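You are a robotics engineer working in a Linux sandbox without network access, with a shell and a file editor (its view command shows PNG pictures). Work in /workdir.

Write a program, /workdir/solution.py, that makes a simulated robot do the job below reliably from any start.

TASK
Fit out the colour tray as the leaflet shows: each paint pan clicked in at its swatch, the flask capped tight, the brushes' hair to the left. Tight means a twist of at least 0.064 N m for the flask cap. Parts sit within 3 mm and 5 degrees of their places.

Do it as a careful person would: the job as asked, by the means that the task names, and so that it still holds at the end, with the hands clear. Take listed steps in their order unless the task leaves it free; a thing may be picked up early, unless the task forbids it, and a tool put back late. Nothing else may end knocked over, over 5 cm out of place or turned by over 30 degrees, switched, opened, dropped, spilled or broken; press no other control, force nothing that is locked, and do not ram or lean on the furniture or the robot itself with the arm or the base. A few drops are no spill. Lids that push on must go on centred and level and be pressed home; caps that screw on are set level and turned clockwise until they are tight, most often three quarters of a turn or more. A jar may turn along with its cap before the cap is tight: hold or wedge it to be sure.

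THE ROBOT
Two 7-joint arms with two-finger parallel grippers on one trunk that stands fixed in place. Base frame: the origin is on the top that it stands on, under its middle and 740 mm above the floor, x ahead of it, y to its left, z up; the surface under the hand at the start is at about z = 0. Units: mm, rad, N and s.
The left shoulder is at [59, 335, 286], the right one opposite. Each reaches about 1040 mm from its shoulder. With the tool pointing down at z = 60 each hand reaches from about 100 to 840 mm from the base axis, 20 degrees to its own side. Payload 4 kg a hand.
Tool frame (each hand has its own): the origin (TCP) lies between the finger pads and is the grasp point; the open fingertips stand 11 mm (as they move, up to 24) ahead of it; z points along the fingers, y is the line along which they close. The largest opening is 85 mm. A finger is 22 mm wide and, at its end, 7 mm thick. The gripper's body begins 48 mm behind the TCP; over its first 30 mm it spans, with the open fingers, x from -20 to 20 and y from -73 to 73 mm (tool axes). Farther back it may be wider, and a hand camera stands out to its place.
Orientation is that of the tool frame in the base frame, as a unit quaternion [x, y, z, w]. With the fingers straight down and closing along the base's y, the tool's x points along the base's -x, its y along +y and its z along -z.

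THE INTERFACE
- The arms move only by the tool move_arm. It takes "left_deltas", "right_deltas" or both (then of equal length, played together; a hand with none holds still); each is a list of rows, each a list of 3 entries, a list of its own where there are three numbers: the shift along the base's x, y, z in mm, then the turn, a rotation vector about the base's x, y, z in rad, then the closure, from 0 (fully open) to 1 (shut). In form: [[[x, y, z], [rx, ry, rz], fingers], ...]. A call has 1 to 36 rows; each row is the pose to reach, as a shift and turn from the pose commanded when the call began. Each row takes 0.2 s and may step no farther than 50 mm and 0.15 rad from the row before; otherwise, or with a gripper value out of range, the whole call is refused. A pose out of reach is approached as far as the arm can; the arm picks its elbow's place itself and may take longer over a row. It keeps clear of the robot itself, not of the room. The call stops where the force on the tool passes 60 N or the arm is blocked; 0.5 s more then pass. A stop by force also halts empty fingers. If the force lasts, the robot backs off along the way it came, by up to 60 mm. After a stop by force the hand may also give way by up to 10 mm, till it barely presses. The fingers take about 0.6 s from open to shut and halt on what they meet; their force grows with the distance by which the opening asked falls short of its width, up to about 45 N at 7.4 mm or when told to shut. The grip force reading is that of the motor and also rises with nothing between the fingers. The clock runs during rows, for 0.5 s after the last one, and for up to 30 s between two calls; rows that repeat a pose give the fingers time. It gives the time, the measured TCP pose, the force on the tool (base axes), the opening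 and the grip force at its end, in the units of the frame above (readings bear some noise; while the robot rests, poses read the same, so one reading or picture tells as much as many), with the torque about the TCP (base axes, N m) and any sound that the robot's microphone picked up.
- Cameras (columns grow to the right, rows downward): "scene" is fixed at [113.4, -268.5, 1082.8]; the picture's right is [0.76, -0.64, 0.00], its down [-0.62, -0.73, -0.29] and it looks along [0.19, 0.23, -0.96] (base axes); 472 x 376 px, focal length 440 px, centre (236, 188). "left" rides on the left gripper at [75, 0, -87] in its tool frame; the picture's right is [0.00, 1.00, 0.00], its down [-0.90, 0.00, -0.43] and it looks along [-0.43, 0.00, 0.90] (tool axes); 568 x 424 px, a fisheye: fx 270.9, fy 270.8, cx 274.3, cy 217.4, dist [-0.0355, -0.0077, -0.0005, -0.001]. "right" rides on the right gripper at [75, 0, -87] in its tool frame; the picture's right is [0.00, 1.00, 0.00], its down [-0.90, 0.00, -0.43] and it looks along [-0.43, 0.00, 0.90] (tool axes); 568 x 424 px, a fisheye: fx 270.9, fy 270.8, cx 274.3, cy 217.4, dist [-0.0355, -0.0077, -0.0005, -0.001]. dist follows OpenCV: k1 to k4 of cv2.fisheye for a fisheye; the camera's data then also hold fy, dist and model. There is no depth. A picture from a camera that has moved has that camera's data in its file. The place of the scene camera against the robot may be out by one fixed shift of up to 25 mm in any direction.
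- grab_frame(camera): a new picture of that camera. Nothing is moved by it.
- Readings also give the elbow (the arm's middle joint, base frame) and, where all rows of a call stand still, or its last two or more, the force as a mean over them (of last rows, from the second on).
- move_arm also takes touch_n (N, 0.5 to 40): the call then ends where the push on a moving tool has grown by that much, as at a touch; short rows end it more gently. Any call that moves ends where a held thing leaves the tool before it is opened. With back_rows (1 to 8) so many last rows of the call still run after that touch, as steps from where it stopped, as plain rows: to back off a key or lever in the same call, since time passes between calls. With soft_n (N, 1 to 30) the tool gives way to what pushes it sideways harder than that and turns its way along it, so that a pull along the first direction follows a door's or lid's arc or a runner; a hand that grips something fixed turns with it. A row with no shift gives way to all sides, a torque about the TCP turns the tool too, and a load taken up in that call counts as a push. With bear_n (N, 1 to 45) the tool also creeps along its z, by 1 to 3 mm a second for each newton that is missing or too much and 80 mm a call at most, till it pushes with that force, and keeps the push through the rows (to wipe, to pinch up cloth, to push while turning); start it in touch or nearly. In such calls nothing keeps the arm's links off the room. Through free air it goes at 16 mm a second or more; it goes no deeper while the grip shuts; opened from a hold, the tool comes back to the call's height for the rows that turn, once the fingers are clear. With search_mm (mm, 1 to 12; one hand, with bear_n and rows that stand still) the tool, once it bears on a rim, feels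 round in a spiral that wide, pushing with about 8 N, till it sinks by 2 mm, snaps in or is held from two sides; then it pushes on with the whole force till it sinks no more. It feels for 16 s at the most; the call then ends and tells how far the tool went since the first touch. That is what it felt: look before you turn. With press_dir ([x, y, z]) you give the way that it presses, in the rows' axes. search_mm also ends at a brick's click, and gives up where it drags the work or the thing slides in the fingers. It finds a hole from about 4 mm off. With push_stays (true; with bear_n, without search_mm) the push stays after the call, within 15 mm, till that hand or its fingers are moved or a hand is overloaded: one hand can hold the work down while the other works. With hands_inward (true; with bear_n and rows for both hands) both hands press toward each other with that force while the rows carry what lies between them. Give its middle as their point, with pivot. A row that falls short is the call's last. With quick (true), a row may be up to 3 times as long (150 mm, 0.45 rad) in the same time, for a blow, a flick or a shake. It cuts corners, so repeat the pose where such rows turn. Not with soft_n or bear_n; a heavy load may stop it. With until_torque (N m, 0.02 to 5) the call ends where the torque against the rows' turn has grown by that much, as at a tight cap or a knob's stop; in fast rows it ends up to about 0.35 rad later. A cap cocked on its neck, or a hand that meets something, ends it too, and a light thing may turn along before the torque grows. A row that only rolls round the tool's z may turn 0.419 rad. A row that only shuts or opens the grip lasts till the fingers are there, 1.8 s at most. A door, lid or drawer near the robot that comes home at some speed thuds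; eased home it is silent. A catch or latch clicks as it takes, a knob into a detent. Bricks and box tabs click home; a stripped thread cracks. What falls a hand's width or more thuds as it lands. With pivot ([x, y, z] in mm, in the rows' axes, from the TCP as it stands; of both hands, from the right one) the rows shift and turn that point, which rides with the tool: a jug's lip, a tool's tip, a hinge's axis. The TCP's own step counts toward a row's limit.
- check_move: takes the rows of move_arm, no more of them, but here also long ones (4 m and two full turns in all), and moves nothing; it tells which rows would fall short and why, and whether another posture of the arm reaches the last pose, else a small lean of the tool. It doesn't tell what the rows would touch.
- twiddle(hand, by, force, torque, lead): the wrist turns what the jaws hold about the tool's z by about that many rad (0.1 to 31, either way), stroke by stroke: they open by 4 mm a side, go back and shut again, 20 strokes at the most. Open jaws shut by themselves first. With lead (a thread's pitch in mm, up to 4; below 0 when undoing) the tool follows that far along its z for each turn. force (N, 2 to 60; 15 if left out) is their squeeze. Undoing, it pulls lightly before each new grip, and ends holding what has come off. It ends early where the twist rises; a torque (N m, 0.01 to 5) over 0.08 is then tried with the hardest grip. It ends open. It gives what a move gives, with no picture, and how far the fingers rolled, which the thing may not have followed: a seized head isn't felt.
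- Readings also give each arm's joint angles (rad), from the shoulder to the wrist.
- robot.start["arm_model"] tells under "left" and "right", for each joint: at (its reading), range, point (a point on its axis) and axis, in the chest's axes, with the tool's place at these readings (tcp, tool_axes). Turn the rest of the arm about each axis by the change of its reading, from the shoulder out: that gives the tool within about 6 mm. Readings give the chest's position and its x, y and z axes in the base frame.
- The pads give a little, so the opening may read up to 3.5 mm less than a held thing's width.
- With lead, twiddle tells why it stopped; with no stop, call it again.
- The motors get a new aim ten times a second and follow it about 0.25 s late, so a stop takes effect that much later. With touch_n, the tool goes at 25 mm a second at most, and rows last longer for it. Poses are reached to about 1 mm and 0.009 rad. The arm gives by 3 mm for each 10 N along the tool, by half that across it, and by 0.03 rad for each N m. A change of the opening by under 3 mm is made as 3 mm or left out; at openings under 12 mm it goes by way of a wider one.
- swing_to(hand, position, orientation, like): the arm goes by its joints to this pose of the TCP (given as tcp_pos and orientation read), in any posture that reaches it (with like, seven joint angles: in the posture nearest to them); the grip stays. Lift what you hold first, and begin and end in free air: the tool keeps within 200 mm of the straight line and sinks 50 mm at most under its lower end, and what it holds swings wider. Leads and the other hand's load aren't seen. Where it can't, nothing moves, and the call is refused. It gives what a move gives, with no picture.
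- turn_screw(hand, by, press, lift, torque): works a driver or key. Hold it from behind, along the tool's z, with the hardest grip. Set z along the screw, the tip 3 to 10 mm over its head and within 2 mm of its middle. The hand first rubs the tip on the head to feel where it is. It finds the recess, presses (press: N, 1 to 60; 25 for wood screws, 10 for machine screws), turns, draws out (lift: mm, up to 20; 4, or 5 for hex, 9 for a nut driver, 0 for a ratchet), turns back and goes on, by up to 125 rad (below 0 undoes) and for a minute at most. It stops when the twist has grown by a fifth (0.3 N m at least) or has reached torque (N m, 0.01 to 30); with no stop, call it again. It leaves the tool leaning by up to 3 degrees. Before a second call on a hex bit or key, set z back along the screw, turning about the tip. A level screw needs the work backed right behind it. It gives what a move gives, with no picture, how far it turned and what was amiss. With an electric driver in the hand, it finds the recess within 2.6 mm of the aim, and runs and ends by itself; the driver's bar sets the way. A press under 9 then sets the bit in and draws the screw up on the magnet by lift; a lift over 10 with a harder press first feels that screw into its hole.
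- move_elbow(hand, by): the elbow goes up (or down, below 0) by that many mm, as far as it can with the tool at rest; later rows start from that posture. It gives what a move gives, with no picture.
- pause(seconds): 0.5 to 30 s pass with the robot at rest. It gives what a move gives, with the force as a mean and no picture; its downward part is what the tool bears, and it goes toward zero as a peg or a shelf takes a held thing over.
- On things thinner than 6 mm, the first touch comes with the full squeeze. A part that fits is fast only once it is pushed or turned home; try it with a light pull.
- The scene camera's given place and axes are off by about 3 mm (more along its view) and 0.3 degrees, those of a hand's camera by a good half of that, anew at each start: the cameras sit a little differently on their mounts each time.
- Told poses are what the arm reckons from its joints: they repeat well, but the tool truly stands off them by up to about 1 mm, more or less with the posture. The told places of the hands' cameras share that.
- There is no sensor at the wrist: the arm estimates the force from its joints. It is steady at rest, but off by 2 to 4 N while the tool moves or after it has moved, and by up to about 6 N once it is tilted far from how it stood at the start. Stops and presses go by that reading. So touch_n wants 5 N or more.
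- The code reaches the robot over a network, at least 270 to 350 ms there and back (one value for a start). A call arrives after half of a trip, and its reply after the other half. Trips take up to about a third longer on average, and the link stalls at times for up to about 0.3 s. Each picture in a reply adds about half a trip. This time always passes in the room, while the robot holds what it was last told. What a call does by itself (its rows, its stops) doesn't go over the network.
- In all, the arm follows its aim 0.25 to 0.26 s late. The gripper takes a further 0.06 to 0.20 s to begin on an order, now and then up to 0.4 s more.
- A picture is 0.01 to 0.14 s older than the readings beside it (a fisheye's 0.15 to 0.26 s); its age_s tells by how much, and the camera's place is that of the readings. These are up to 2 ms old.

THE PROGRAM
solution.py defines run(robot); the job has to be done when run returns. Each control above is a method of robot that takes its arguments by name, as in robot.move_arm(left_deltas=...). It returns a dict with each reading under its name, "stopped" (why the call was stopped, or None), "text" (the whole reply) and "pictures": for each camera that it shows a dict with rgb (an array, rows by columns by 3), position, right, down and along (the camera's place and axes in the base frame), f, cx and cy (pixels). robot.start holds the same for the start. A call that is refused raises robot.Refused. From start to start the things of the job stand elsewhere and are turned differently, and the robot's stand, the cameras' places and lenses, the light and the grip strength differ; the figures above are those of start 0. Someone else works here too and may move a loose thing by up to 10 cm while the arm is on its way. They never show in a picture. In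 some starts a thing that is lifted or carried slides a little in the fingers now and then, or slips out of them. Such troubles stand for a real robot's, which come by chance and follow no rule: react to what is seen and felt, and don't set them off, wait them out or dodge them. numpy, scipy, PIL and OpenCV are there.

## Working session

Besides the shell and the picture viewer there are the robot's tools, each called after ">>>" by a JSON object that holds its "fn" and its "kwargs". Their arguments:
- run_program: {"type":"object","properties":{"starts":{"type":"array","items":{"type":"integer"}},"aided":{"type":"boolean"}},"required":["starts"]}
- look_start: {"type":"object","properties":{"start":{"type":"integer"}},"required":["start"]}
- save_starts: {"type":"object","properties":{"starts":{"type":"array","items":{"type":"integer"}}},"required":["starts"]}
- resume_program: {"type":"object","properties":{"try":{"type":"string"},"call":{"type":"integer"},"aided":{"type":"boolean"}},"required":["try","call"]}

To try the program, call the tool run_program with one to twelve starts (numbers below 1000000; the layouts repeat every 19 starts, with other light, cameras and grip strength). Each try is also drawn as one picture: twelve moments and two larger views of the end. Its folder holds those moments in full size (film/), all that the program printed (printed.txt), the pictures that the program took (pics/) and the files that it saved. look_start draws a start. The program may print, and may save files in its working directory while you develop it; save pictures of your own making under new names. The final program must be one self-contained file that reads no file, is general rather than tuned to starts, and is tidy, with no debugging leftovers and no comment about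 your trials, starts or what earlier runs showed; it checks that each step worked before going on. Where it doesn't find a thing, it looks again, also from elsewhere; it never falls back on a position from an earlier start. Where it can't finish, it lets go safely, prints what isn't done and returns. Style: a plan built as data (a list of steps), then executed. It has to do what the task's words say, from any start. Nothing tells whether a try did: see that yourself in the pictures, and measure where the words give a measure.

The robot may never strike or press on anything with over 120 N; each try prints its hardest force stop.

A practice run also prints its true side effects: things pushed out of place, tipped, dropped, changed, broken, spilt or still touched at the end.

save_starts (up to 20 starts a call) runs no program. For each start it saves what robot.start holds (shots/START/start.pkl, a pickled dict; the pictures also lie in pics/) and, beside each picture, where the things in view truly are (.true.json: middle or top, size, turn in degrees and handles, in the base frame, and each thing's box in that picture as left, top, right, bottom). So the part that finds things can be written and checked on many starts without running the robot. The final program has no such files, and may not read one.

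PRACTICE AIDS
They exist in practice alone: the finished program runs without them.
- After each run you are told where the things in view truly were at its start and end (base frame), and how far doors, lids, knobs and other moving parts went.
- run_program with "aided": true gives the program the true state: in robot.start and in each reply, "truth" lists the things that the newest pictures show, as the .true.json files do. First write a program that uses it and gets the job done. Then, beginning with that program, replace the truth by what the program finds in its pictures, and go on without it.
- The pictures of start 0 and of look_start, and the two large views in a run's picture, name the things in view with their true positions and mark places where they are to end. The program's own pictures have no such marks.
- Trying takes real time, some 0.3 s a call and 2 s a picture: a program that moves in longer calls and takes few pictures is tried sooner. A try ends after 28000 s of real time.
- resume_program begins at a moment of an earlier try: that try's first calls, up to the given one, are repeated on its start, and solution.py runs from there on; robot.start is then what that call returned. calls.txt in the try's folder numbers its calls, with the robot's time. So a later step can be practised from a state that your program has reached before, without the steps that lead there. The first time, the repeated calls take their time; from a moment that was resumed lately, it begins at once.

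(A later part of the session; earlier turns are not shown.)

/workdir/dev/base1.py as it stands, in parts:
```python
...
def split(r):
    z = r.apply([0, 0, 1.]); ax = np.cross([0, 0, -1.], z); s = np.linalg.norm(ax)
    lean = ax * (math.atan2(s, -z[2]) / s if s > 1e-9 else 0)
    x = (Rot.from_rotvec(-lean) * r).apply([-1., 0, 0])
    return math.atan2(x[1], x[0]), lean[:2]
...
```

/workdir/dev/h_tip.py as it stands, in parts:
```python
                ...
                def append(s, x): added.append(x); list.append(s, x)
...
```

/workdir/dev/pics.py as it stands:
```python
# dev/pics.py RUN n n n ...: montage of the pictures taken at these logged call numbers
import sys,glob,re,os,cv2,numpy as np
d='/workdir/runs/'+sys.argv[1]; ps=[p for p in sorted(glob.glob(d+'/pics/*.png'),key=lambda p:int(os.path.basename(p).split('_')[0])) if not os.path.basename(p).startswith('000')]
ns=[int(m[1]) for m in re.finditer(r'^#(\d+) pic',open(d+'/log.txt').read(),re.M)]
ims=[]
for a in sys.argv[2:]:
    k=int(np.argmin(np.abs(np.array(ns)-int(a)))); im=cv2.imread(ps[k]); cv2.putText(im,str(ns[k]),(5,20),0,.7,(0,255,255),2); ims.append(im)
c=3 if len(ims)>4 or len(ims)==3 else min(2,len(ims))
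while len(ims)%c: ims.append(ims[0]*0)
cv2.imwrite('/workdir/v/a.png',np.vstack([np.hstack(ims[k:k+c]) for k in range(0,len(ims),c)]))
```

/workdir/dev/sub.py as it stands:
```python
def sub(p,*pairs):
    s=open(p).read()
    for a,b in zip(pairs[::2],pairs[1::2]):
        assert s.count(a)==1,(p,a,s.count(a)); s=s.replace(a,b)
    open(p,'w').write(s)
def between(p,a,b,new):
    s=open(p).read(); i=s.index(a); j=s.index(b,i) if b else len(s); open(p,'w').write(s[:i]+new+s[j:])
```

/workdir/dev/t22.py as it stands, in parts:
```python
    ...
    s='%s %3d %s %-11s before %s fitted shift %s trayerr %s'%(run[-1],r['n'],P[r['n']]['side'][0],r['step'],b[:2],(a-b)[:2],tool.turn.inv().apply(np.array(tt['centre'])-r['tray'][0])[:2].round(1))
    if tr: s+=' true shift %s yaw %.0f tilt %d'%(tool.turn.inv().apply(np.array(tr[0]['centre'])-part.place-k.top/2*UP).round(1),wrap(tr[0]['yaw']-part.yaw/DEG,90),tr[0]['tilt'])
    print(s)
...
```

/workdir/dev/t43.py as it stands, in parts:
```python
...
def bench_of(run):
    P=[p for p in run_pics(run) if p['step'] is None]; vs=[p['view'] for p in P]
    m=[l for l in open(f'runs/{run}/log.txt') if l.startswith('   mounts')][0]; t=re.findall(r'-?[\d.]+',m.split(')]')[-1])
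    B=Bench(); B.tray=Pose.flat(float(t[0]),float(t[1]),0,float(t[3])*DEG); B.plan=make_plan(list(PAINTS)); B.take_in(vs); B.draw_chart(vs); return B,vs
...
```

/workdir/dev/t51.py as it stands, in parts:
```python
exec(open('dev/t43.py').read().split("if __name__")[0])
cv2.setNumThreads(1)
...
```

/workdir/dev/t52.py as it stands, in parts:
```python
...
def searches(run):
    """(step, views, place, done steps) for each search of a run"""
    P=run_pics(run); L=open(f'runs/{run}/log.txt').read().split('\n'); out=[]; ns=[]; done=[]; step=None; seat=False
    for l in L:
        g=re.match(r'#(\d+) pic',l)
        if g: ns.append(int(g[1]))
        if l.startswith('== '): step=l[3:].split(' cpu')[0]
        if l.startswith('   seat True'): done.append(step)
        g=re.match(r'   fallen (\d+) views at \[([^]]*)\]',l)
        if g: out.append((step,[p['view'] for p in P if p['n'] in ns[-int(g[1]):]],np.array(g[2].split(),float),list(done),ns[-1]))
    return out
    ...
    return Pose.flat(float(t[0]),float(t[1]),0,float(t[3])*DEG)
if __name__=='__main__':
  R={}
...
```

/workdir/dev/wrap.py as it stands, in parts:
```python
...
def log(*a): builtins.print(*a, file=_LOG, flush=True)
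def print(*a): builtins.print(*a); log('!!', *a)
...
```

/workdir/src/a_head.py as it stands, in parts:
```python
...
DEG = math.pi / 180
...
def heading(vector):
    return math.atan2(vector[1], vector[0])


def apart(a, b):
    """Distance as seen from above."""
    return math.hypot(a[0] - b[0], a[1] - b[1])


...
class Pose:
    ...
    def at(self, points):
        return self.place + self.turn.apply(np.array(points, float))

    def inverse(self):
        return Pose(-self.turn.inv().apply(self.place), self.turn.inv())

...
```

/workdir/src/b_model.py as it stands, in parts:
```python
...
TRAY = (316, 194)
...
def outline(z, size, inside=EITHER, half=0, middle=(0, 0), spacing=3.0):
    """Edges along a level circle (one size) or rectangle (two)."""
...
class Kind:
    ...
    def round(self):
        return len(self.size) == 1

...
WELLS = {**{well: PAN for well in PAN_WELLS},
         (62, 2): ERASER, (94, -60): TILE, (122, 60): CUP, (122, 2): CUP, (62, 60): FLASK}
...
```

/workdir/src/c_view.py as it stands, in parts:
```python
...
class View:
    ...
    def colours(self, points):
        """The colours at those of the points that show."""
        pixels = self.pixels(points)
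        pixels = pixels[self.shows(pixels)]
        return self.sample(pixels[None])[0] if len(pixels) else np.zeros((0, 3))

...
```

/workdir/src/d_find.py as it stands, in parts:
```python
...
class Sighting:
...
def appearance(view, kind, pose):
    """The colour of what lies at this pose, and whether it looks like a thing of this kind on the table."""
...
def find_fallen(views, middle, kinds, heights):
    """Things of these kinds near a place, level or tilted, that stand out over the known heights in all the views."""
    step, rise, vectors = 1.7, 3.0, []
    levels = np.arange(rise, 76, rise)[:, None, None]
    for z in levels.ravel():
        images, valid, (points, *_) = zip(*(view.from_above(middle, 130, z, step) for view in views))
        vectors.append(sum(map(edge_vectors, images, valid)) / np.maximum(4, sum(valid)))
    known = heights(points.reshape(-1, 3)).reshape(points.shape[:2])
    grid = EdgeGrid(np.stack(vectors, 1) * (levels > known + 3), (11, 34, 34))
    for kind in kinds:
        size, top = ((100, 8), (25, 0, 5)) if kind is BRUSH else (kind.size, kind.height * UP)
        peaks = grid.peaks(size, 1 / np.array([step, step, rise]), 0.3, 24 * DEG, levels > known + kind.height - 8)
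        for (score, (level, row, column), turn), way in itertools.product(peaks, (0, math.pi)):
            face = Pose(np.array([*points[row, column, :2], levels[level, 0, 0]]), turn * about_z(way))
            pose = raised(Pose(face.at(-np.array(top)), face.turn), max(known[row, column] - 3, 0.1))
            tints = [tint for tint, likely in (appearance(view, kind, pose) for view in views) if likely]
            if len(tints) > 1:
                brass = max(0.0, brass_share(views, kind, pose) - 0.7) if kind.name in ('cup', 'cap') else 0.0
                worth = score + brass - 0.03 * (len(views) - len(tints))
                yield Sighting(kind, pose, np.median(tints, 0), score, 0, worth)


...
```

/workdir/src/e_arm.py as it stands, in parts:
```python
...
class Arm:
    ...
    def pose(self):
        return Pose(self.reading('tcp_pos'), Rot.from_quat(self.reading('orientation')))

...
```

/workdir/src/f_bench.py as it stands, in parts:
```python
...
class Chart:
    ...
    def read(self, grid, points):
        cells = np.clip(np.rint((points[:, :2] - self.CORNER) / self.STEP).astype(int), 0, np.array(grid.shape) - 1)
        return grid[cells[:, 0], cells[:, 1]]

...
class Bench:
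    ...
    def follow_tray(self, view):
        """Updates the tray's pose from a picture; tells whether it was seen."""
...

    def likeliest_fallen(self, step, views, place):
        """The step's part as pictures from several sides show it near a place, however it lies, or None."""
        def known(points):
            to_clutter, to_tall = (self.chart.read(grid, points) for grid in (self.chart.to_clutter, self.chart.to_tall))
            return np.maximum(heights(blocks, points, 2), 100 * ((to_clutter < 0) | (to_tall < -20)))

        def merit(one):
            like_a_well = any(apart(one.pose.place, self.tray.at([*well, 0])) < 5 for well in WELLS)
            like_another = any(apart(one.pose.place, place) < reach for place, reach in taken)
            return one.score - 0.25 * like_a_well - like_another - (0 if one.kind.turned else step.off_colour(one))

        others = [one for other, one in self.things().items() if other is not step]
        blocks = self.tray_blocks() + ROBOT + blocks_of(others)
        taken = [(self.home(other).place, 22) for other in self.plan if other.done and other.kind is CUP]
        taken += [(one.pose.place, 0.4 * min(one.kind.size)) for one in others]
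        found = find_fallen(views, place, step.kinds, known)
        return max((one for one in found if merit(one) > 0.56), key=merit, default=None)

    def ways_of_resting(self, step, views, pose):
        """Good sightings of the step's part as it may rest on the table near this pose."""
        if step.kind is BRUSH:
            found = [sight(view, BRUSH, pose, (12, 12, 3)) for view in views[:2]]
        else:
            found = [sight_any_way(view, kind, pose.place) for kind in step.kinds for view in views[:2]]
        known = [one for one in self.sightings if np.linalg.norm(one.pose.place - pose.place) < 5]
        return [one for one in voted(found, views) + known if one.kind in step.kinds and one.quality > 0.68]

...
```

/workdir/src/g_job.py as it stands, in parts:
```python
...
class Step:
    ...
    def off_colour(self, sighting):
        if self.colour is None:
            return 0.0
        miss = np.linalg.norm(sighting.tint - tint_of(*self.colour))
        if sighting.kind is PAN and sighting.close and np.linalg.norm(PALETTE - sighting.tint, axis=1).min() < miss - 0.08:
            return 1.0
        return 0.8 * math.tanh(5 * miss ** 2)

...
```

>>> {"fn": "run_program", "kwargs": {"starts": [2025,2027]}}

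```text
start 2025: the program ran to its end; ended at 2601 s after 1532 calls; force stops 1, the hardest at 60 N; side effects: none; picture: runs/033_start2025/film.png
truly, at the start (base frame, mm): colour tray middle [259.0, -21.0, 17.0], turned 1.0 degrees; square water flask middle [217.0, -248.0, 26.0], turned 13.0 degrees; brass dipper cup middle [351.0, -174.0, 14.0], turned -58.0 degrees; brass dipper cup middle [392.0, -260.0, 14.0], turned 126.0 degrees; putty eraser middle [196.0, -179.0, 8.0], turned 52.0 degrees; china mixing tile middle [546.0, -371.0, 8.0], turned 48.0 degrees; red pocket brush middle [499.0, -80.0, 16.0], turned -83.0 degrees; blue pocket brush middle [462.0, -84.0, 16.0], turned -83.0 degrees; yellow paint pan middle [374.0, 167.0, 6.0], turned -103.0 degrees; orange paint pan middle [104.0, 140.0, 6.0], turned 15.0 degrees; red paint pan middle [466.0, 123.0, 6.0], turned -59.0 degrees; pink paint pan middle [236.0, 191.0, 6.0], turned -137.0 degrees; purple paint pan middle [570.0, 188.0, 6.0], turned -8.0 degrees; blue paint pan middle [229.0, 122.0, 6.0], turned 154.0 degrees; teal paint pan middle [287.0, 206.0, 6.0], turned -117.0 degrees; green paint pan middle [485.0, 207.0, 6.0], turned -102.0 degrees
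truly, at the end (base frame, mm): colour tray middle [255.0, -15.0, 17.0], turned 1.0 degrees; square water flask middle [317.0, 46.0, 40.0], turned 1.0 degrees; brass dipper cup middle [378.0, -11.0, 28.0], turned -57.0 degrees; brass dipper cup middle [376.0, 47.0, 29.0], turned 171.0 degrees; putty eraser middle [320.0, 140.0, 8.0], turned -180.0 degrees; china mixing tile middle [350.0, -74.0, 22.0], turned -179.0 degrees; red pocket brush middle [499.0, -80.0, 16.0], turned -83.0 degrees; blue pocket brush middle [462.0, -84.0, 16.0], turned -83.0 degrees; yellow paint pan middle [123.0, 38.0, 20.0], turned -179.0 degrees; orange paint pan middle [152.0, 38.0, 20.0], turned 1.0 degrees; red paint pan middle [181.0, 39.0, 20.0], turned -178.0 degrees; pink paint pan middle [210.0, 39.0, 20.0], turned 180.0 degrees; purple paint pan middle [239.0, 40.0, 20.0], turned 0.0 degrees; blue paint pan middle [268.0, 40.0, 20.0], turned -179.0 degrees; teal paint pan middle [123.0, -16.0, 20.0], turned -179.0 degrees; green paint pan middle [152.0, -16.0, 20.0], turned -179.0 degrees
orange pan: test drop
orange pan: it is not where it was seen
purple pan: test drop
green pan: test drop
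buff pan: test drop
buff pan: it slipped out of the fingers
umber pan: test drop
grey pan: test drop
grey pan: the left hand did not arrive
black pan: test drop
eraser: test drop
eraser: it could not be seated
eraser: it could not be seated
eraser: it could not be seated
eraser: it could not be seated
eraser: it slipped out of the fingers
eraser: it could not be seated
eraser: it could not be seated
eraser: it could not be seated
flask: test drop
flask cap: test drop
time cap

start 2027: the program ran to its end; ended at 2425 s after 1440 calls; force stops 0; side effects: none; picture: runs/033_start2027/film.png
truly, at the start (base frame, mm): colour tray middle [320.0, 11.0, 17.0], turned -85.0 degrees; square water flask middle [94.0, -42.0, 26.0], turned -114.0 degrees; brass dipper cup middle [379.0, -359.0, 14.0], turned 116.0 degrees; brass dipper cup middle [391.0, -291.0, 14.0], turned -49.0 degrees; putty eraser middle [285.0, -356.0, 8.0], turned -78.0 degrees; china mixing tile middle [407.0, -209.0, 8.0], turned 178.0 degrees; red pocket brush middle [505.0, 20.0, 16.0], turned -83.0 degrees; blue pocket brush middle [468.0, 16.0, 16.0], turned -83.0 degrees; yellow paint pan middle [370.0, 282.0, 6.0], turned -79.0 degrees; orange paint pan middle [102.0, 264.0, 6.0], turned -79.0 degrees; red paint pan middle [450.0, 238.0, 6.0], turned -107.0 degrees; pink paint pan middle [258.0, 303.0, 6.0], turned -98.0 degrees; purple paint pan middle [559.0, 285.0, 6.0], turned -34.0 degrees; blue paint pan middle [87.0, 143.0, 6.0], turned 157.0 degrees; teal paint pan middle [316.0, 348.0, 6.0], turned -172.0 degrees; green paint pan middle [462.0, 307.0, 6.0], turned -126.0 degrees
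truly, at the end (base frame, mm): colour tray middle [319.0, 12.0, 17.0], turned -85.0 degrees; square water flask middle [384.0, -44.0, 40.0], turned -177.0 degrees; brass dipper cup middle [390.0, -104.0, 28.0], turned 143.0 degrees; brass dipper cup middle [332.0, -110.0, 28.0], turned -21.0 degrees; putty eraser middle [327.0, -49.0, 22.0], turned -85.0 degrees; china mixing tile middle [268.0, -86.0, 22.0], turned -85.0 degrees; red pocket brush middle [264.0, 61.0, 29.0], turned -85.0 degrees; blue pocket brush middle [236.0, 60.0, 29.0], turned -85.0 degrees; yellow paint pan middle [361.0, 149.0, 20.0], turned 96.0 degrees; orange paint pan middle [364.0, 120.0, 20.0], turned 95.0 degrees; red paint pan middle [367.0, 91.0, 20.0], turned 95.0 degrees; pink paint pan middle [369.0, 62.0, 20.0], turned -85.0 degrees; purple paint pan middle [372.0, 33.0, 20.0], turned -85.0 degrees; blue paint pan middle [375.0, 4.0, 20.0], turned 95.0 degrees; teal paint pan middle [308.0, 144.0, 20.0], turned 95.0 degrees; green paint pan middle [310.0, 115.0, 20.0], turned 96.0 degrees
yellow pan: test drop
orange pan: test drop
red pan: test drop
pink pan: test drop
pink pan: it slipped out of the fingers
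blue pan: test drop
teal pan: test drop
green pan: test drop
grey pan: test drop
mixing tile: test drop
mixing tile: it could not be seated
mixing tile: it slipped out of the fingers
flask: test drop
flask: the fingers met something on the way down
blue brush: test drop
```

```bash
cd /workdir; python dev/sum.py 033 | sed 's/STOP#[0-9]* the held thing left the tool  q \[[^!]*//g; s/look F/F/g; s/test drop/D/g' | cut -c1-2300; grep -n -B3 -A1 "60 N\|did not arrive" runs/033_start2025/log.txt | grep -v check | cut -c1-250 | head -12;  awk '/== eraser/,/== mixing/' runs/033_start2025/log.txt | grep "take\|sight\|fallen\|seat\|!!\|held" | cut -c1-160 | head -24
```

```text
033_start2025 ['[]'] survey 52s | yellow 32s l S 4.4 | orange 130s r !#59 D! F r !#82 it is not where it was seen! F l>-42 l S 5.7 | red 27s l S 4.4 | pink 22s r 1.2 | purple 107s l !#157 D! F l>0 F l S 4.1 | blue 23s l S 3.8 | teal 20s l S 4.2 | green 107s l !#239 D! F l>0 F r 1.5 | buff 289s r !#302 D! F r>0 F l>-32 l>-32 F l !#403 it slipped out of the fingers! F l>-32 l>-32 F l 1.2 | umber 90s l !#487 D! F l>0 F l 1.2 | grey 547s r !#547 D! F- F- F- F- F- F- F- F- l>-23 STOP#690 the force on the tool passed its limit a !#690 the left hand did not arrive! F- F- F- F- F- F- look look look look look look look look look look look look look look look look look look look look look look look look look look | black 395s l !#882 D! F- F- F- F- F- F- F- F- look look look look look look look look look look look look look look look look look look look look look look look look look look | eraser 354s l !#1119 D! F l>0 F r slid#1169[ 3.3 -1.  30.8] FAIL#1171:18.3 !#1171 it could not be seated! r FAIL#1187:14.8 !#1187 it could not be seated! l FAIL#1205:11.3 !#1205 it could not be seated! l FAIL#1219:11.3 !#1219 it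 could not be seated! l STOP#1232 the held thing left the tool ['stops so  !#1232 it slipped out of the fingers! F r FAIL#1259:11.5 !#1259 it could not be seated! r>0 r FAIL#1283:11.5 !#1283 it could not be seated! r FAIL#1297:11.5 !#1297 it could not be seated! r>0 | mixing tile 29s r -0.0 | back cup 18s r 0.7 | front cup 18s r 0.5 | flask 172s l !#1351 D! F l>0 F r>-32 F r 0.2 | flask cap 159s r !#1445 D! F r>-8 F r>36 r>36 !#1529 !! time cap! | cpu 619
033_start2027 ['[]'] survey 53s | yellow 98s l !#47 D! F l>0 l S 0.6 | orange 76s l>-36 l !#106 D! F l 0.9 | red 67s l !#146 D! F l S 4.0 | pink 335s r !#188 D! F r>0 F r>36 F r>36 r>-38 F r !#322 it slipped out of the fingers! F r>0 F l S 4.5 | purple 26s l S 4.1 | blue 75s r !#401 D! F r -0.3 | teal 75s l !#440 D! F l>0 l 1.0 | green 63s l !#485 D! F l 1.5 | buff 18s l 1.0 | umber 18s l 1.2 | grey 243s l>-36 l !#559 D! F l>0 F l>36 F l>36 l>36 F l S 4.4 | black 23s l S 4.0 | eraser 43s r>-8 r -0.2 | mixing tile 282s r !#737 D! F r>0 F- r S FAIL#788:2.8 !#788 it could not be seated! !#819 it slipped out of the fingers! F l 0.2 | back cup 22s r 0.0 | front cup 17s r -0.0 | flask 529s r>-8 r !#890 D! F- F- F- F- F- F- F r>0 !#1011 the fingers met something on the way down! F- F- F- F- F- F- F- F- look look look look look look look look look look look look look look look look look look look look look look look look look look | red brush 15s l -0.6 | blue brush 110s l !#1256 D! F- F l>0 F l -0.3 | flask 148s F l>0 F l>0 l>-32 F l 0.0 | flask cap 80s l T0.290 3.4 | cpu 540
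698-   fallen 5 views at [ 308.4 -125.7   46.1] None
699-   take [ 575.1 -222.5    0. ] 0.2 (19, 30) q0.56 8 left w 30 lean -23 staged
700-#689 1139.2 l 7  [ 527.7 -175.7  124.3] [ 14.9 -18.4] w 43.7 F [ 0.6 -0.6 -0.4] Mz 0.2   q [ 54  56  -1  51  19  66 103]
701:#690 1141.1 l 6  [ 566.7 -221.8   80.5] [  0.2 -23. ] w 43.7 F [ 0.3 -2.  -0.1] Mz 0.34 stopped in row 6 (left hand): the force on the tool passed its limit at 60 N (the readings are from after the stop) ['stops so far: 1, the hardest at 60 N'] q
702:!! grey pan: the left hand did not arrive
703:#691 1142.9 l 1  [ 566.2 -222.   110. ] [  0.2 -23. ] w 43.7 F [ 0.7 -0.1  0.2] Mz 0.18  ['stops so far: 1, the hardest at 60 N'] q [ 53  62  -3  44  24  62 115]
704-   vias [array([622., -51., 156.,  55., -23.])]
705:#693 1148.1 l 10  [ 474.6 -120.1  155. ] [65.7 -4.8] w 84.6 F [ 2.2 -0.4 -1.8] Mz 0.01  ['stops so far: 1, the hardest at 60 N'] q [50 50  1 57  3 74 64]
706:#694 1151.0 l 10  [ 539.9 -188.5  155.7] [-224.9   16.1] w 84.6 F [ 0.6 -0.4 -0.2] Mz -0.06  ['stops so far: 1, the hardest at 60 N'] q [ 54  50  15  59 -14  55   5]
707-#695 pic left 
708:#697 1153.3 l 3  [ 597.6 -132.9  156.2] [-224.9   16.1] w 84.6 F [-1.1 -1.7  0.2] Mz -0.09  ['stops so far: 1, the hardest at 60 N'] q [ 45  50  13  58 -14  56  12]
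709-#698 pic left 
   take [ 196.4 -179.     0. ] 52.9 (22, 34) q1.24 78 left w 34 lean 0 direct
   sight ('[ 195.6 -177.9    0. ] 52.3', 'share 0.58', array([-6., -5., 23.]))
!! eraser: test drop
   fallen 5 views at [294.  -44.2  59.9] ('[298.3 -46.7  17. ] 9.0', (22, 34), 16, '0.62', 'tilt 0')
   take [298.3 -46.7  17. ] 9.0 (28, 40) q0.86R 4 left w 40 lean 0 staged
   fallen 5 views at [ 260. -180.    0.] ('[ 264.3 -179.1    0.1] 0.0', (22, 34), 16, '0.84', 'tilt 0')
   take [ 263.6 -179.3    0. ] -0.4 (22, 34) q1.18 5 right w 34 lean 0 direct
   sight ('[ 263.8 -178.7    0. ] 0.5', 'share 0.62', array([-8., -5., 20.]))
   held [ 0.   0.  30.8] -> [ 3.3 -1.  30.8] part at [314.7 -13.   38.3] 0.6 tray [255.3 -15.    0. ] 0.7
   seat False above 18.3
!! eraser: it could not be seated
   take [320. 140.   0.] 0.0 (22, 34) q0.93 2 right w 34 lean 0 direct
   sight ('[322.6 139.9   0. ] 0.2', 'share 0.79', array([-10.,  -6.,  21.]))
   held [ 0.3  0.  30.7] -> [ 0.3  0.  30.7] part at [316.5 -12.4  38.5] 0.7 tray [255.2 -15.1   0. ] 0.8
   seat False above 14.8
!! eraser: it could not be seated
   take [320. 140.   0.] 0.0 (22, 34) q0.99 2 left w 34 lean 0 direct
   sight ('[320.4 139.8   0. ] -0.2', 'share 0.65', array([-10.,  -5.,  22.]))
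   held [ 0.5 -0.  30.5] -> [ 0.5 -0.  30.5] part at [317.3 -12.3  38.7] 0.5 tray [255.4 -14.2   0. ] 0.6
   seat False above 11.3
!! eraser: it could not be seated
   take [380. 140.   0.] 30.0 (22, 34) q0.95 2 left w 34 lean 0 direct
   sight ('[379.3 140.7   0. ] 29.7', 'share 0.73', array([-8., -5.,  4.]))
   held [ 0.7  0.  30.8] -> [ 0.7  0.  30.8] part at [316.6 -11.2  39.2] 0.5 tray [255.2 -14.4   0. ] 0.7
```

```bash
cd /workdir; cat > /tmp/t.py <<'E'
import subprocess,cv2,numpy as np
o=[]
for run,ns in (('033_start2025',(552,558,887,893,1169,1186)),('033_start2027',(895,901,904))):
    subprocess.run(['python','dev/pics.py',run,*map(str,ns)]); im=cv2.imread('v/a.png'); o+=[im[k:k+320] for k in range(0,len(im),424)]
cv2.imwrite('v/a.png',np.vstack(o))
E
python /tmp/t.py
```

```text
(no output)
```

View /workdir/v/a.png

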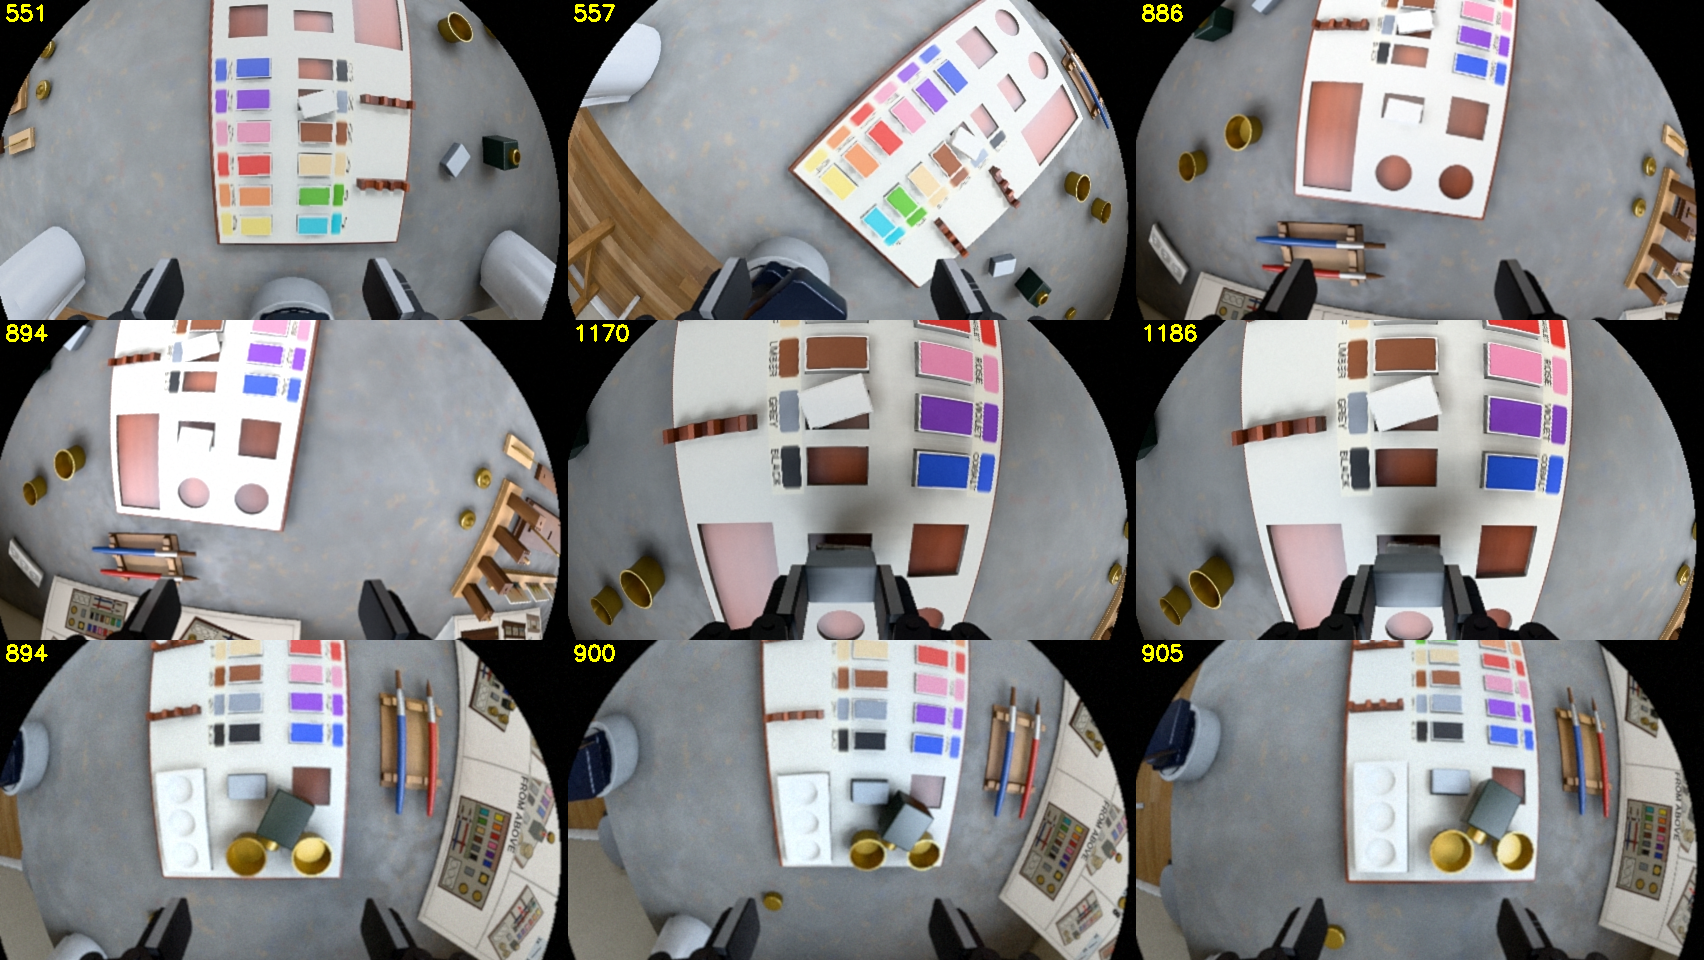

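```bash
cd /workdir; cat > dev/t53.py <<'E'
exec(open('dev/t52.py').read().split("if __name__")[0]); exec(open('dev/t43.py').read().split("if __name__")[0].split('\n',1)[1])
import copy
def cases(run):
    f=f'v/bench_{run}.pkl'
    B,vs=bench_of(run); S=searches(run); return B,S
def replay(B,row,top=5):
    name,views,place,done,n=row
    for s in B.plan: s.done=s.name in done
    step=next(s for s in B.plan if s.name==name); B.follow_tray(views[0])
    for view in views:
        table = view.colours(B.tray.at(outline(0, np.add(TRAY, 60), spacing=10)[:, :3]))
        view.grey = np.median(table, 0) + 1 if len(table) > 20 else view.grey
    global find_fallen
    ff=find_fallen; got=[]
    def spy(*a): got.extend(ff(*a)); return got
    find_fallen=spy; r=B.likeliest_fallen(step,views,place); find_fallen=ff
    print(name,n,place,'->',r and r.pose.place.round())
    for o in sorted(got,key=lambda o:-o.score)[:top]: print('    ',o.kind.size,o.kind.height,'T'*bool(o.kind.turned),o.pose.place.round(),'tray',B.tray.inverse().at(o.pose.place)[:2].round(),'yaw %.0f'%(o.pose.yaw/DEG),'share %.2f worth %.2f'%(o.share,o.score),'oc %.2f'%step.off_colour(o))
if __name__=='__main__':
    B,S=cases(sys.argv[1])
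    for n in map(int,sys.argv[2:]): replay(B,next(r for r in S if r[4]>=n))
E
(timeout 500 python dev/t53.py 033_start2025 552 887 > /tmp/a.txt 2>&1 & timeout 500 python dev/t53.py 033_start2027 895 1257 770 > /tmp/b.txt 2>&1; wait); cat /tmp/a.txt /tmp/b.txt
```

```text
grey pan 563 [223.4  21.6  46.1] -> None
     (19, 30) 11  [267. -13.  16.] tray [11.  3.] yaw 0 share 0.87 worth 0.87 oc 0.67
     (19, 30) 11  [267. -13.  16.] tray [11.  3.] yaw 180 share 0.87 worth 0.87 oc 0.67
     (19, 30) 11  [314. -12.  16.] tray [59.  4.] yaw 0 share 0.72 worth 0.72 oc 0.55
     (19, 30) 11  [314. -12.  16.] tray [59.  4.] yaw 180 share 0.72 worth 0.72 oc 0.55
     (19, 30) 11  [126. -17.  22.] tray [-130.    1.] yaw 0 share 0.67 worth 0.67 oc 0.61
black pan 900 [325.9  -7.3  44.2] -> None
     (19, 30) 11  [269. -15.  16.] tray [14. -0.] yaw 0 share 0.85 worth 0.85 oc 0.79
     (19, 30) 11  [269. -15.  16.] tray [14. -0.] yaw 180 share 0.85 worth 0.85 oc 0.79
     (19, 30) 11  [237. -15.  19.] tray [-18.  -0.] yaw 21 share 0.65 worth 0.65 oc 0.78
     (19, 30) 11  [237. -15.  19.] tray [-18.  -0.] yaw -159 share 0.65 worth 0.65 oc 0.78
     (19, 30) 11 T [237. -15.  19.] tray [-18.  -0.] yaw 21 share 0.65 worth 0.65 oc 0.78
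flask 908 [351.5 -22.   64.7] -> None
     (42, 34) 34 T [361. -70.  17.] tray [87. 34.] yaw -113 share 0.53 worth 0.53 oc 0.00
     (42, 34) 34 T [361. -70.  17.] tray [87. 34.] yaw 67 share 0.53 worth 0.44 oc 0.00
blue brush 1275 [322.   33.9  48.5] -> None
     (150, 9) 9  [333.  -5.  28.] tray [18. 12.] yaw 97 share 0.61 worth 0.61 oc 0.69
     (150, 9) 9  [329. -33.  28.] tray [45.  6.] yaw 97 share 0.63 worth 0.57 oc 0.03
     (150, 9) 9  [219.  68.  19.] tray [-66. -95.] yaw 97 share 0.49 worth 0.49 oc 0.79
     (150, 9) 9  [395.  73.  19.] tray [-55.  80.] yaw -83 share 0.48 worth 0.48 oc 0.79
     (150, 9) 9  [222.  35.  19.] tray [-33. -95.] yaw 97 share 0.51 worth 0.48 oc 0.80
mixing tile 777 [120.  80.   0.] -> None
     (100, 48) 15  [241.  40.  16.] tray [-33. -74.] yaw 95 share 0.35 worth 0.26 oc 0.00
     (100, 48) 15  [241.  40.  16.] tray [-33. -74.] yaw -85 share 0.35 worth 0.26 oc 0.00
     (100, 48) 15  [241.  54.  16.] tray [-47. -73.] yaw 95 share 0.34 worth 0.25 oc 0.00
     (100, 48) 15  [241.  54.  16.] tray [-47. -73.] yaw -85 share 0.34 worth 0.25 oc 0.00
```

```bash
cd /workdir; cat > /tmp/e5.py <<'E'
exec(open('dev/sub.py').read())
sub('src/d_find.py','''            tints = [tint for tint, likely in (appearance(view, kind, pose) for view in views) if likely]
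            if len(tints) > 1:
''','''            tints, likely = zip(*(appearance(view, kind, pose) for view in views))
            if sum(likely) > 1:
''','''                worth = score + brass - 0.03 * (len(views) - len(tints))
                yield Sighting(kind, pose, np.median(tints, 0), score, 0, worth)
''','''                tint = np.median([tint for tint in tints if tint is not None], 0)
                yield Sighting(kind, pose, tint, score, 0, score + brass - 0.03 * likely.count(False))
''')
sub('src/f_bench.py','''            like_a_well = any(apart(one.pose.place, self.tray.at([*well, 0])) < 5 for well in WELLS)
''','''            brown = math.hypot(*one.tint[:2]) > 0.09 and abs(heading(one.tint) - 10 * DEG) < 20 * DEG
            wells = WELLS if brown else self.filled
            like_a_well = any(apart(one.pose.place, self.tray.at([*well, 0])) < 5 for well in wells)
''')
E
python /tmp/e5.py; cat > dev/t54.py <<'E'
exec(open('dev/t53.py').read().split("if __name__")[0])
# all searches of a run that follow a drop: best candidates by merit
src=open('src/f_bench.py').read(); i=src.index('    def likeliest_fallen'); j=src.index('    def ways_of_resting')
import textwrap; code=textwrap.dedent(src[i:j]).replace("    return max((one","    _ALL[:]=[(merit(o),o) for o in found]\n    return None\n    return max((one").replace("found = find_fallen(views, place, step.kinds, known)","found = list(find_fallen(views, place, step.kinds, known))")
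_ALL=[]; exec(code); Bench.likeliest_fallen=likeliest_fallen
for run in sys.argv[1:]:
    B,S=cases(run); L=open(f'runs/{run}/log.txt').read()
    drops=[int(m[1]) for m in re.finditer(r'^#(\d+) [^\n]*\n(?:   dropped\n)?!! [^\n]*(?:test drop|slipped out)',L,re.M)]
    for n in drops:
        name,views,place,done,k=next(r for r in S if r[4]>n)
        for s in B.plan: s.done=s.name in done
        step=next(s for s in B.plan if s.name==name); B.follow_tray(views[0])
        if apart(place,B.tray.place)>230: continue
        for view in views:
            table = view.colours(B.tray.at(outline(0, np.add(TRAY, 60), spacing=10)[:, :3]))
            view.grey = np.median(table, 0) + 1 if len(table) > 20 else view.grey
        B.likeliest_fallen(step,views,place); out=[]; seen=[]
        for m,o in sorted(_ALL,key=lambda r:-r[0]):
            if m>.38 and all(apart(o.pose.place,p)>12 for p in seen) and len(seen)<4:
                seen.append(o.pose.place); out.append('%.2f%s@%d,%d,%d'%(m,'T%d'%o.kind.height if o.kind.turned else '',*B.tray.inverse().at(o.pose.place)))
        print(run[:3]+run[-4:],name,k,*out,flush=True)
E
(timeout 570 python dev/t54.py 033_start2025 032_start2025 > /tmp/a.txt 2>&1 & timeout 570 python dev/t54.py 033_start2027 032_start2028 > /tmp/b.txt 2>&1; wait); cat /tmp/a.txt /tmp/b.txt
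```

```text
Traceback (most recent call last):
  File "/workdir/dev/t54.py", line 1, in <module>
    exec(open('dev/t53.py').read().split("if __name__")[0])
    ~~~~^^^^^^^^^^^^^^^^^^^^^^^^^^^^^^^^^^^^^^^^^^^^^^^^^^^
  File "<string>", line 1
    exec(open('dev/t52.py').read().split("
                                         ^
SyntaxError: unterminated string literal (detected at line 1)
Traceback (most recent call last):
  File "/workdir/dev/t54.py", line 1, in <module>
    exec(open('dev/t53.py').read().split("if __name__")[0])
    ~~~~^^^^^^^^^^^^^^^^^^^^^^^^^^^^^^^^^^^^^^^^^^^^^^^^^^^
  File "<string>", line 1
    exec(open('dev/t52.py').read().split("
                                         ^
SyntaxError: unterminated string literal (detected at line 1)
```

```bash
cd /workdir; sed -i "1s/.*/exec(open('dev\/t53.py').read().split('\\\\nif __name__')[0])/" dev/t54.py; head -1 dev/t54.py; (timeout 570 python dev/t54.py 033_start2025 032_start2025 > /tmp/a.txt 2>&1 & timeout 570 python dev/t54.py 033_start2027 032_start2028 > /tmp/b.txt 2>&1; wait); cat /tmp/a.txt /tmp/b.txt
```

```text
exec(open('dev/t53.py').read().split('\nif __name__')[0])
0332025 orange pan 78 0.79@-144,154,1
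0332025 purple pan 175 0.74@48,55,15 0.49T19@138,-45,16 0.45T19@35,57,16 0.41T19@-14,-44,31
0332025 green pan 257 0.66@-36,9,16 0.43T19@-116,2,16 0.42T11@-140,-73,16 0.41T19@-1,56,16
0332025 buff pan 319 0.65T11@-63,-6,19 0.50@-16,2,16 0.49@12,2,16 0.49@-134,80,16
0332025 buff pan 421 0.83T11@124,144,0 0.42T11@36,60,16 0.40T30@24,30,36 0.40T11@137,83,16
0332025 umber pan 503 0.61@39,69,16 0.58@13,3,16 0.58@-42,3,16 0.58@-15,3,16
0332025 grey pan 563 0.63T11@-19,0,15 0.43T11@-140,-73,15 0.40T19@-30,54,15 0.40T19@-59,56,15
0332025 black pan 900 0.65T11@-18,0,19 0.51T11@64,2,16 0.43T11@34,58,16 0.43T19@0,52,16
0332025 eraser 1137 0.62@42,-32,17 0.53T22@-22,10,16 0.42@63,4,17
0332025 eraser 1248 0.76@120,129,0
0332025 flask 1367
0332025 flask cap 1463 0.82T13@79,-20,16 0.45T13@-39,0,21 0.39T25@190,-76,4 0.38T25@182,-54,34
0322025 green pan 385 0.75@66,54,16 0.48T19@0,54,16 0.42T11@134,82,16 0.42T19@-57,57,16
0322025 buff pan 443 0.64T11@59,54,16 0.42T30@-66,52,42 0.40@61,3,16 0.39T11@134,83,16
0322025 buff pan 494 0.93T19@202,68,0 0.46T30@304,137,0 0.42T11@137,83,16
0322025 grey pan 580 0.67@-14,-8,16 0.45T11@-139,-72,16 0.42T19@-30,55,16 0.42T11@-16,21,16
0322025 eraser 864 0.89@55,-129,2
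0322025 mixing tile 913 0.85@137,-125,9 0.49@134,-97,12
0322025 flask 1015 0.67T34@42,-156,0
0332027 yellow pan 67 0.83@-195,71,0 0.52@-138,81,16 0.39T11@-137,28,16
0332027 orange pan 125 0.79@-235,69,1 0.49@-108,81,16 0.47T19@-150,51,16
0332027 red pan 166 0.75@-175,122,0 0.43T19@-119,57,16 0.42T19@-153,60,16
0332027 pink pan 206 0.64T19@-136,21,20 0.44@-46,80,16 0.42T19@-151,46,16 0.42T19@-89,53,16
0332027 pink pan 341 0.61@-7,-22,16 0.44T19@126,-89,16 0.42T19@59,-91,16 0.42T19@112,-90,17
0332027 blue pan 419 0.83@-136,-165,0 0.39T11@-136,-83,16
0332027 green pan 505 0.73@-173,98,1 0.49T19@-150,4,16 0.48T19@-150,52,16 0.40T19@-119,56,16
0332027 grey pan 577 0.77T30@-85,23,18 0.51T19@-60,54,16 0.45T19@-4,54,16 0.45T19@-117,54,16
0332027 mixing tile 753 0.76@117,-27,21 0.48@101,64,15 0.43@129,37,15 0.41@92,-15,17
0332027 mixing tile 836 0.83@-90,-188,0 0.45@-60,-196,0 0.43@-120,-180,0
0332027 flask 908 0.53T34@86,34,17
0332027 blue brush 1275 0.54@44,5,28
0322028 black pan 222 0.64T11@-130,31,25 0.42T11@-137,-78,16 0.41T11@-111,-78,16
0322028 flask cap 485 0.97T13@251,57,2
0322028 red brush 575 0.75@-32,108,1
```

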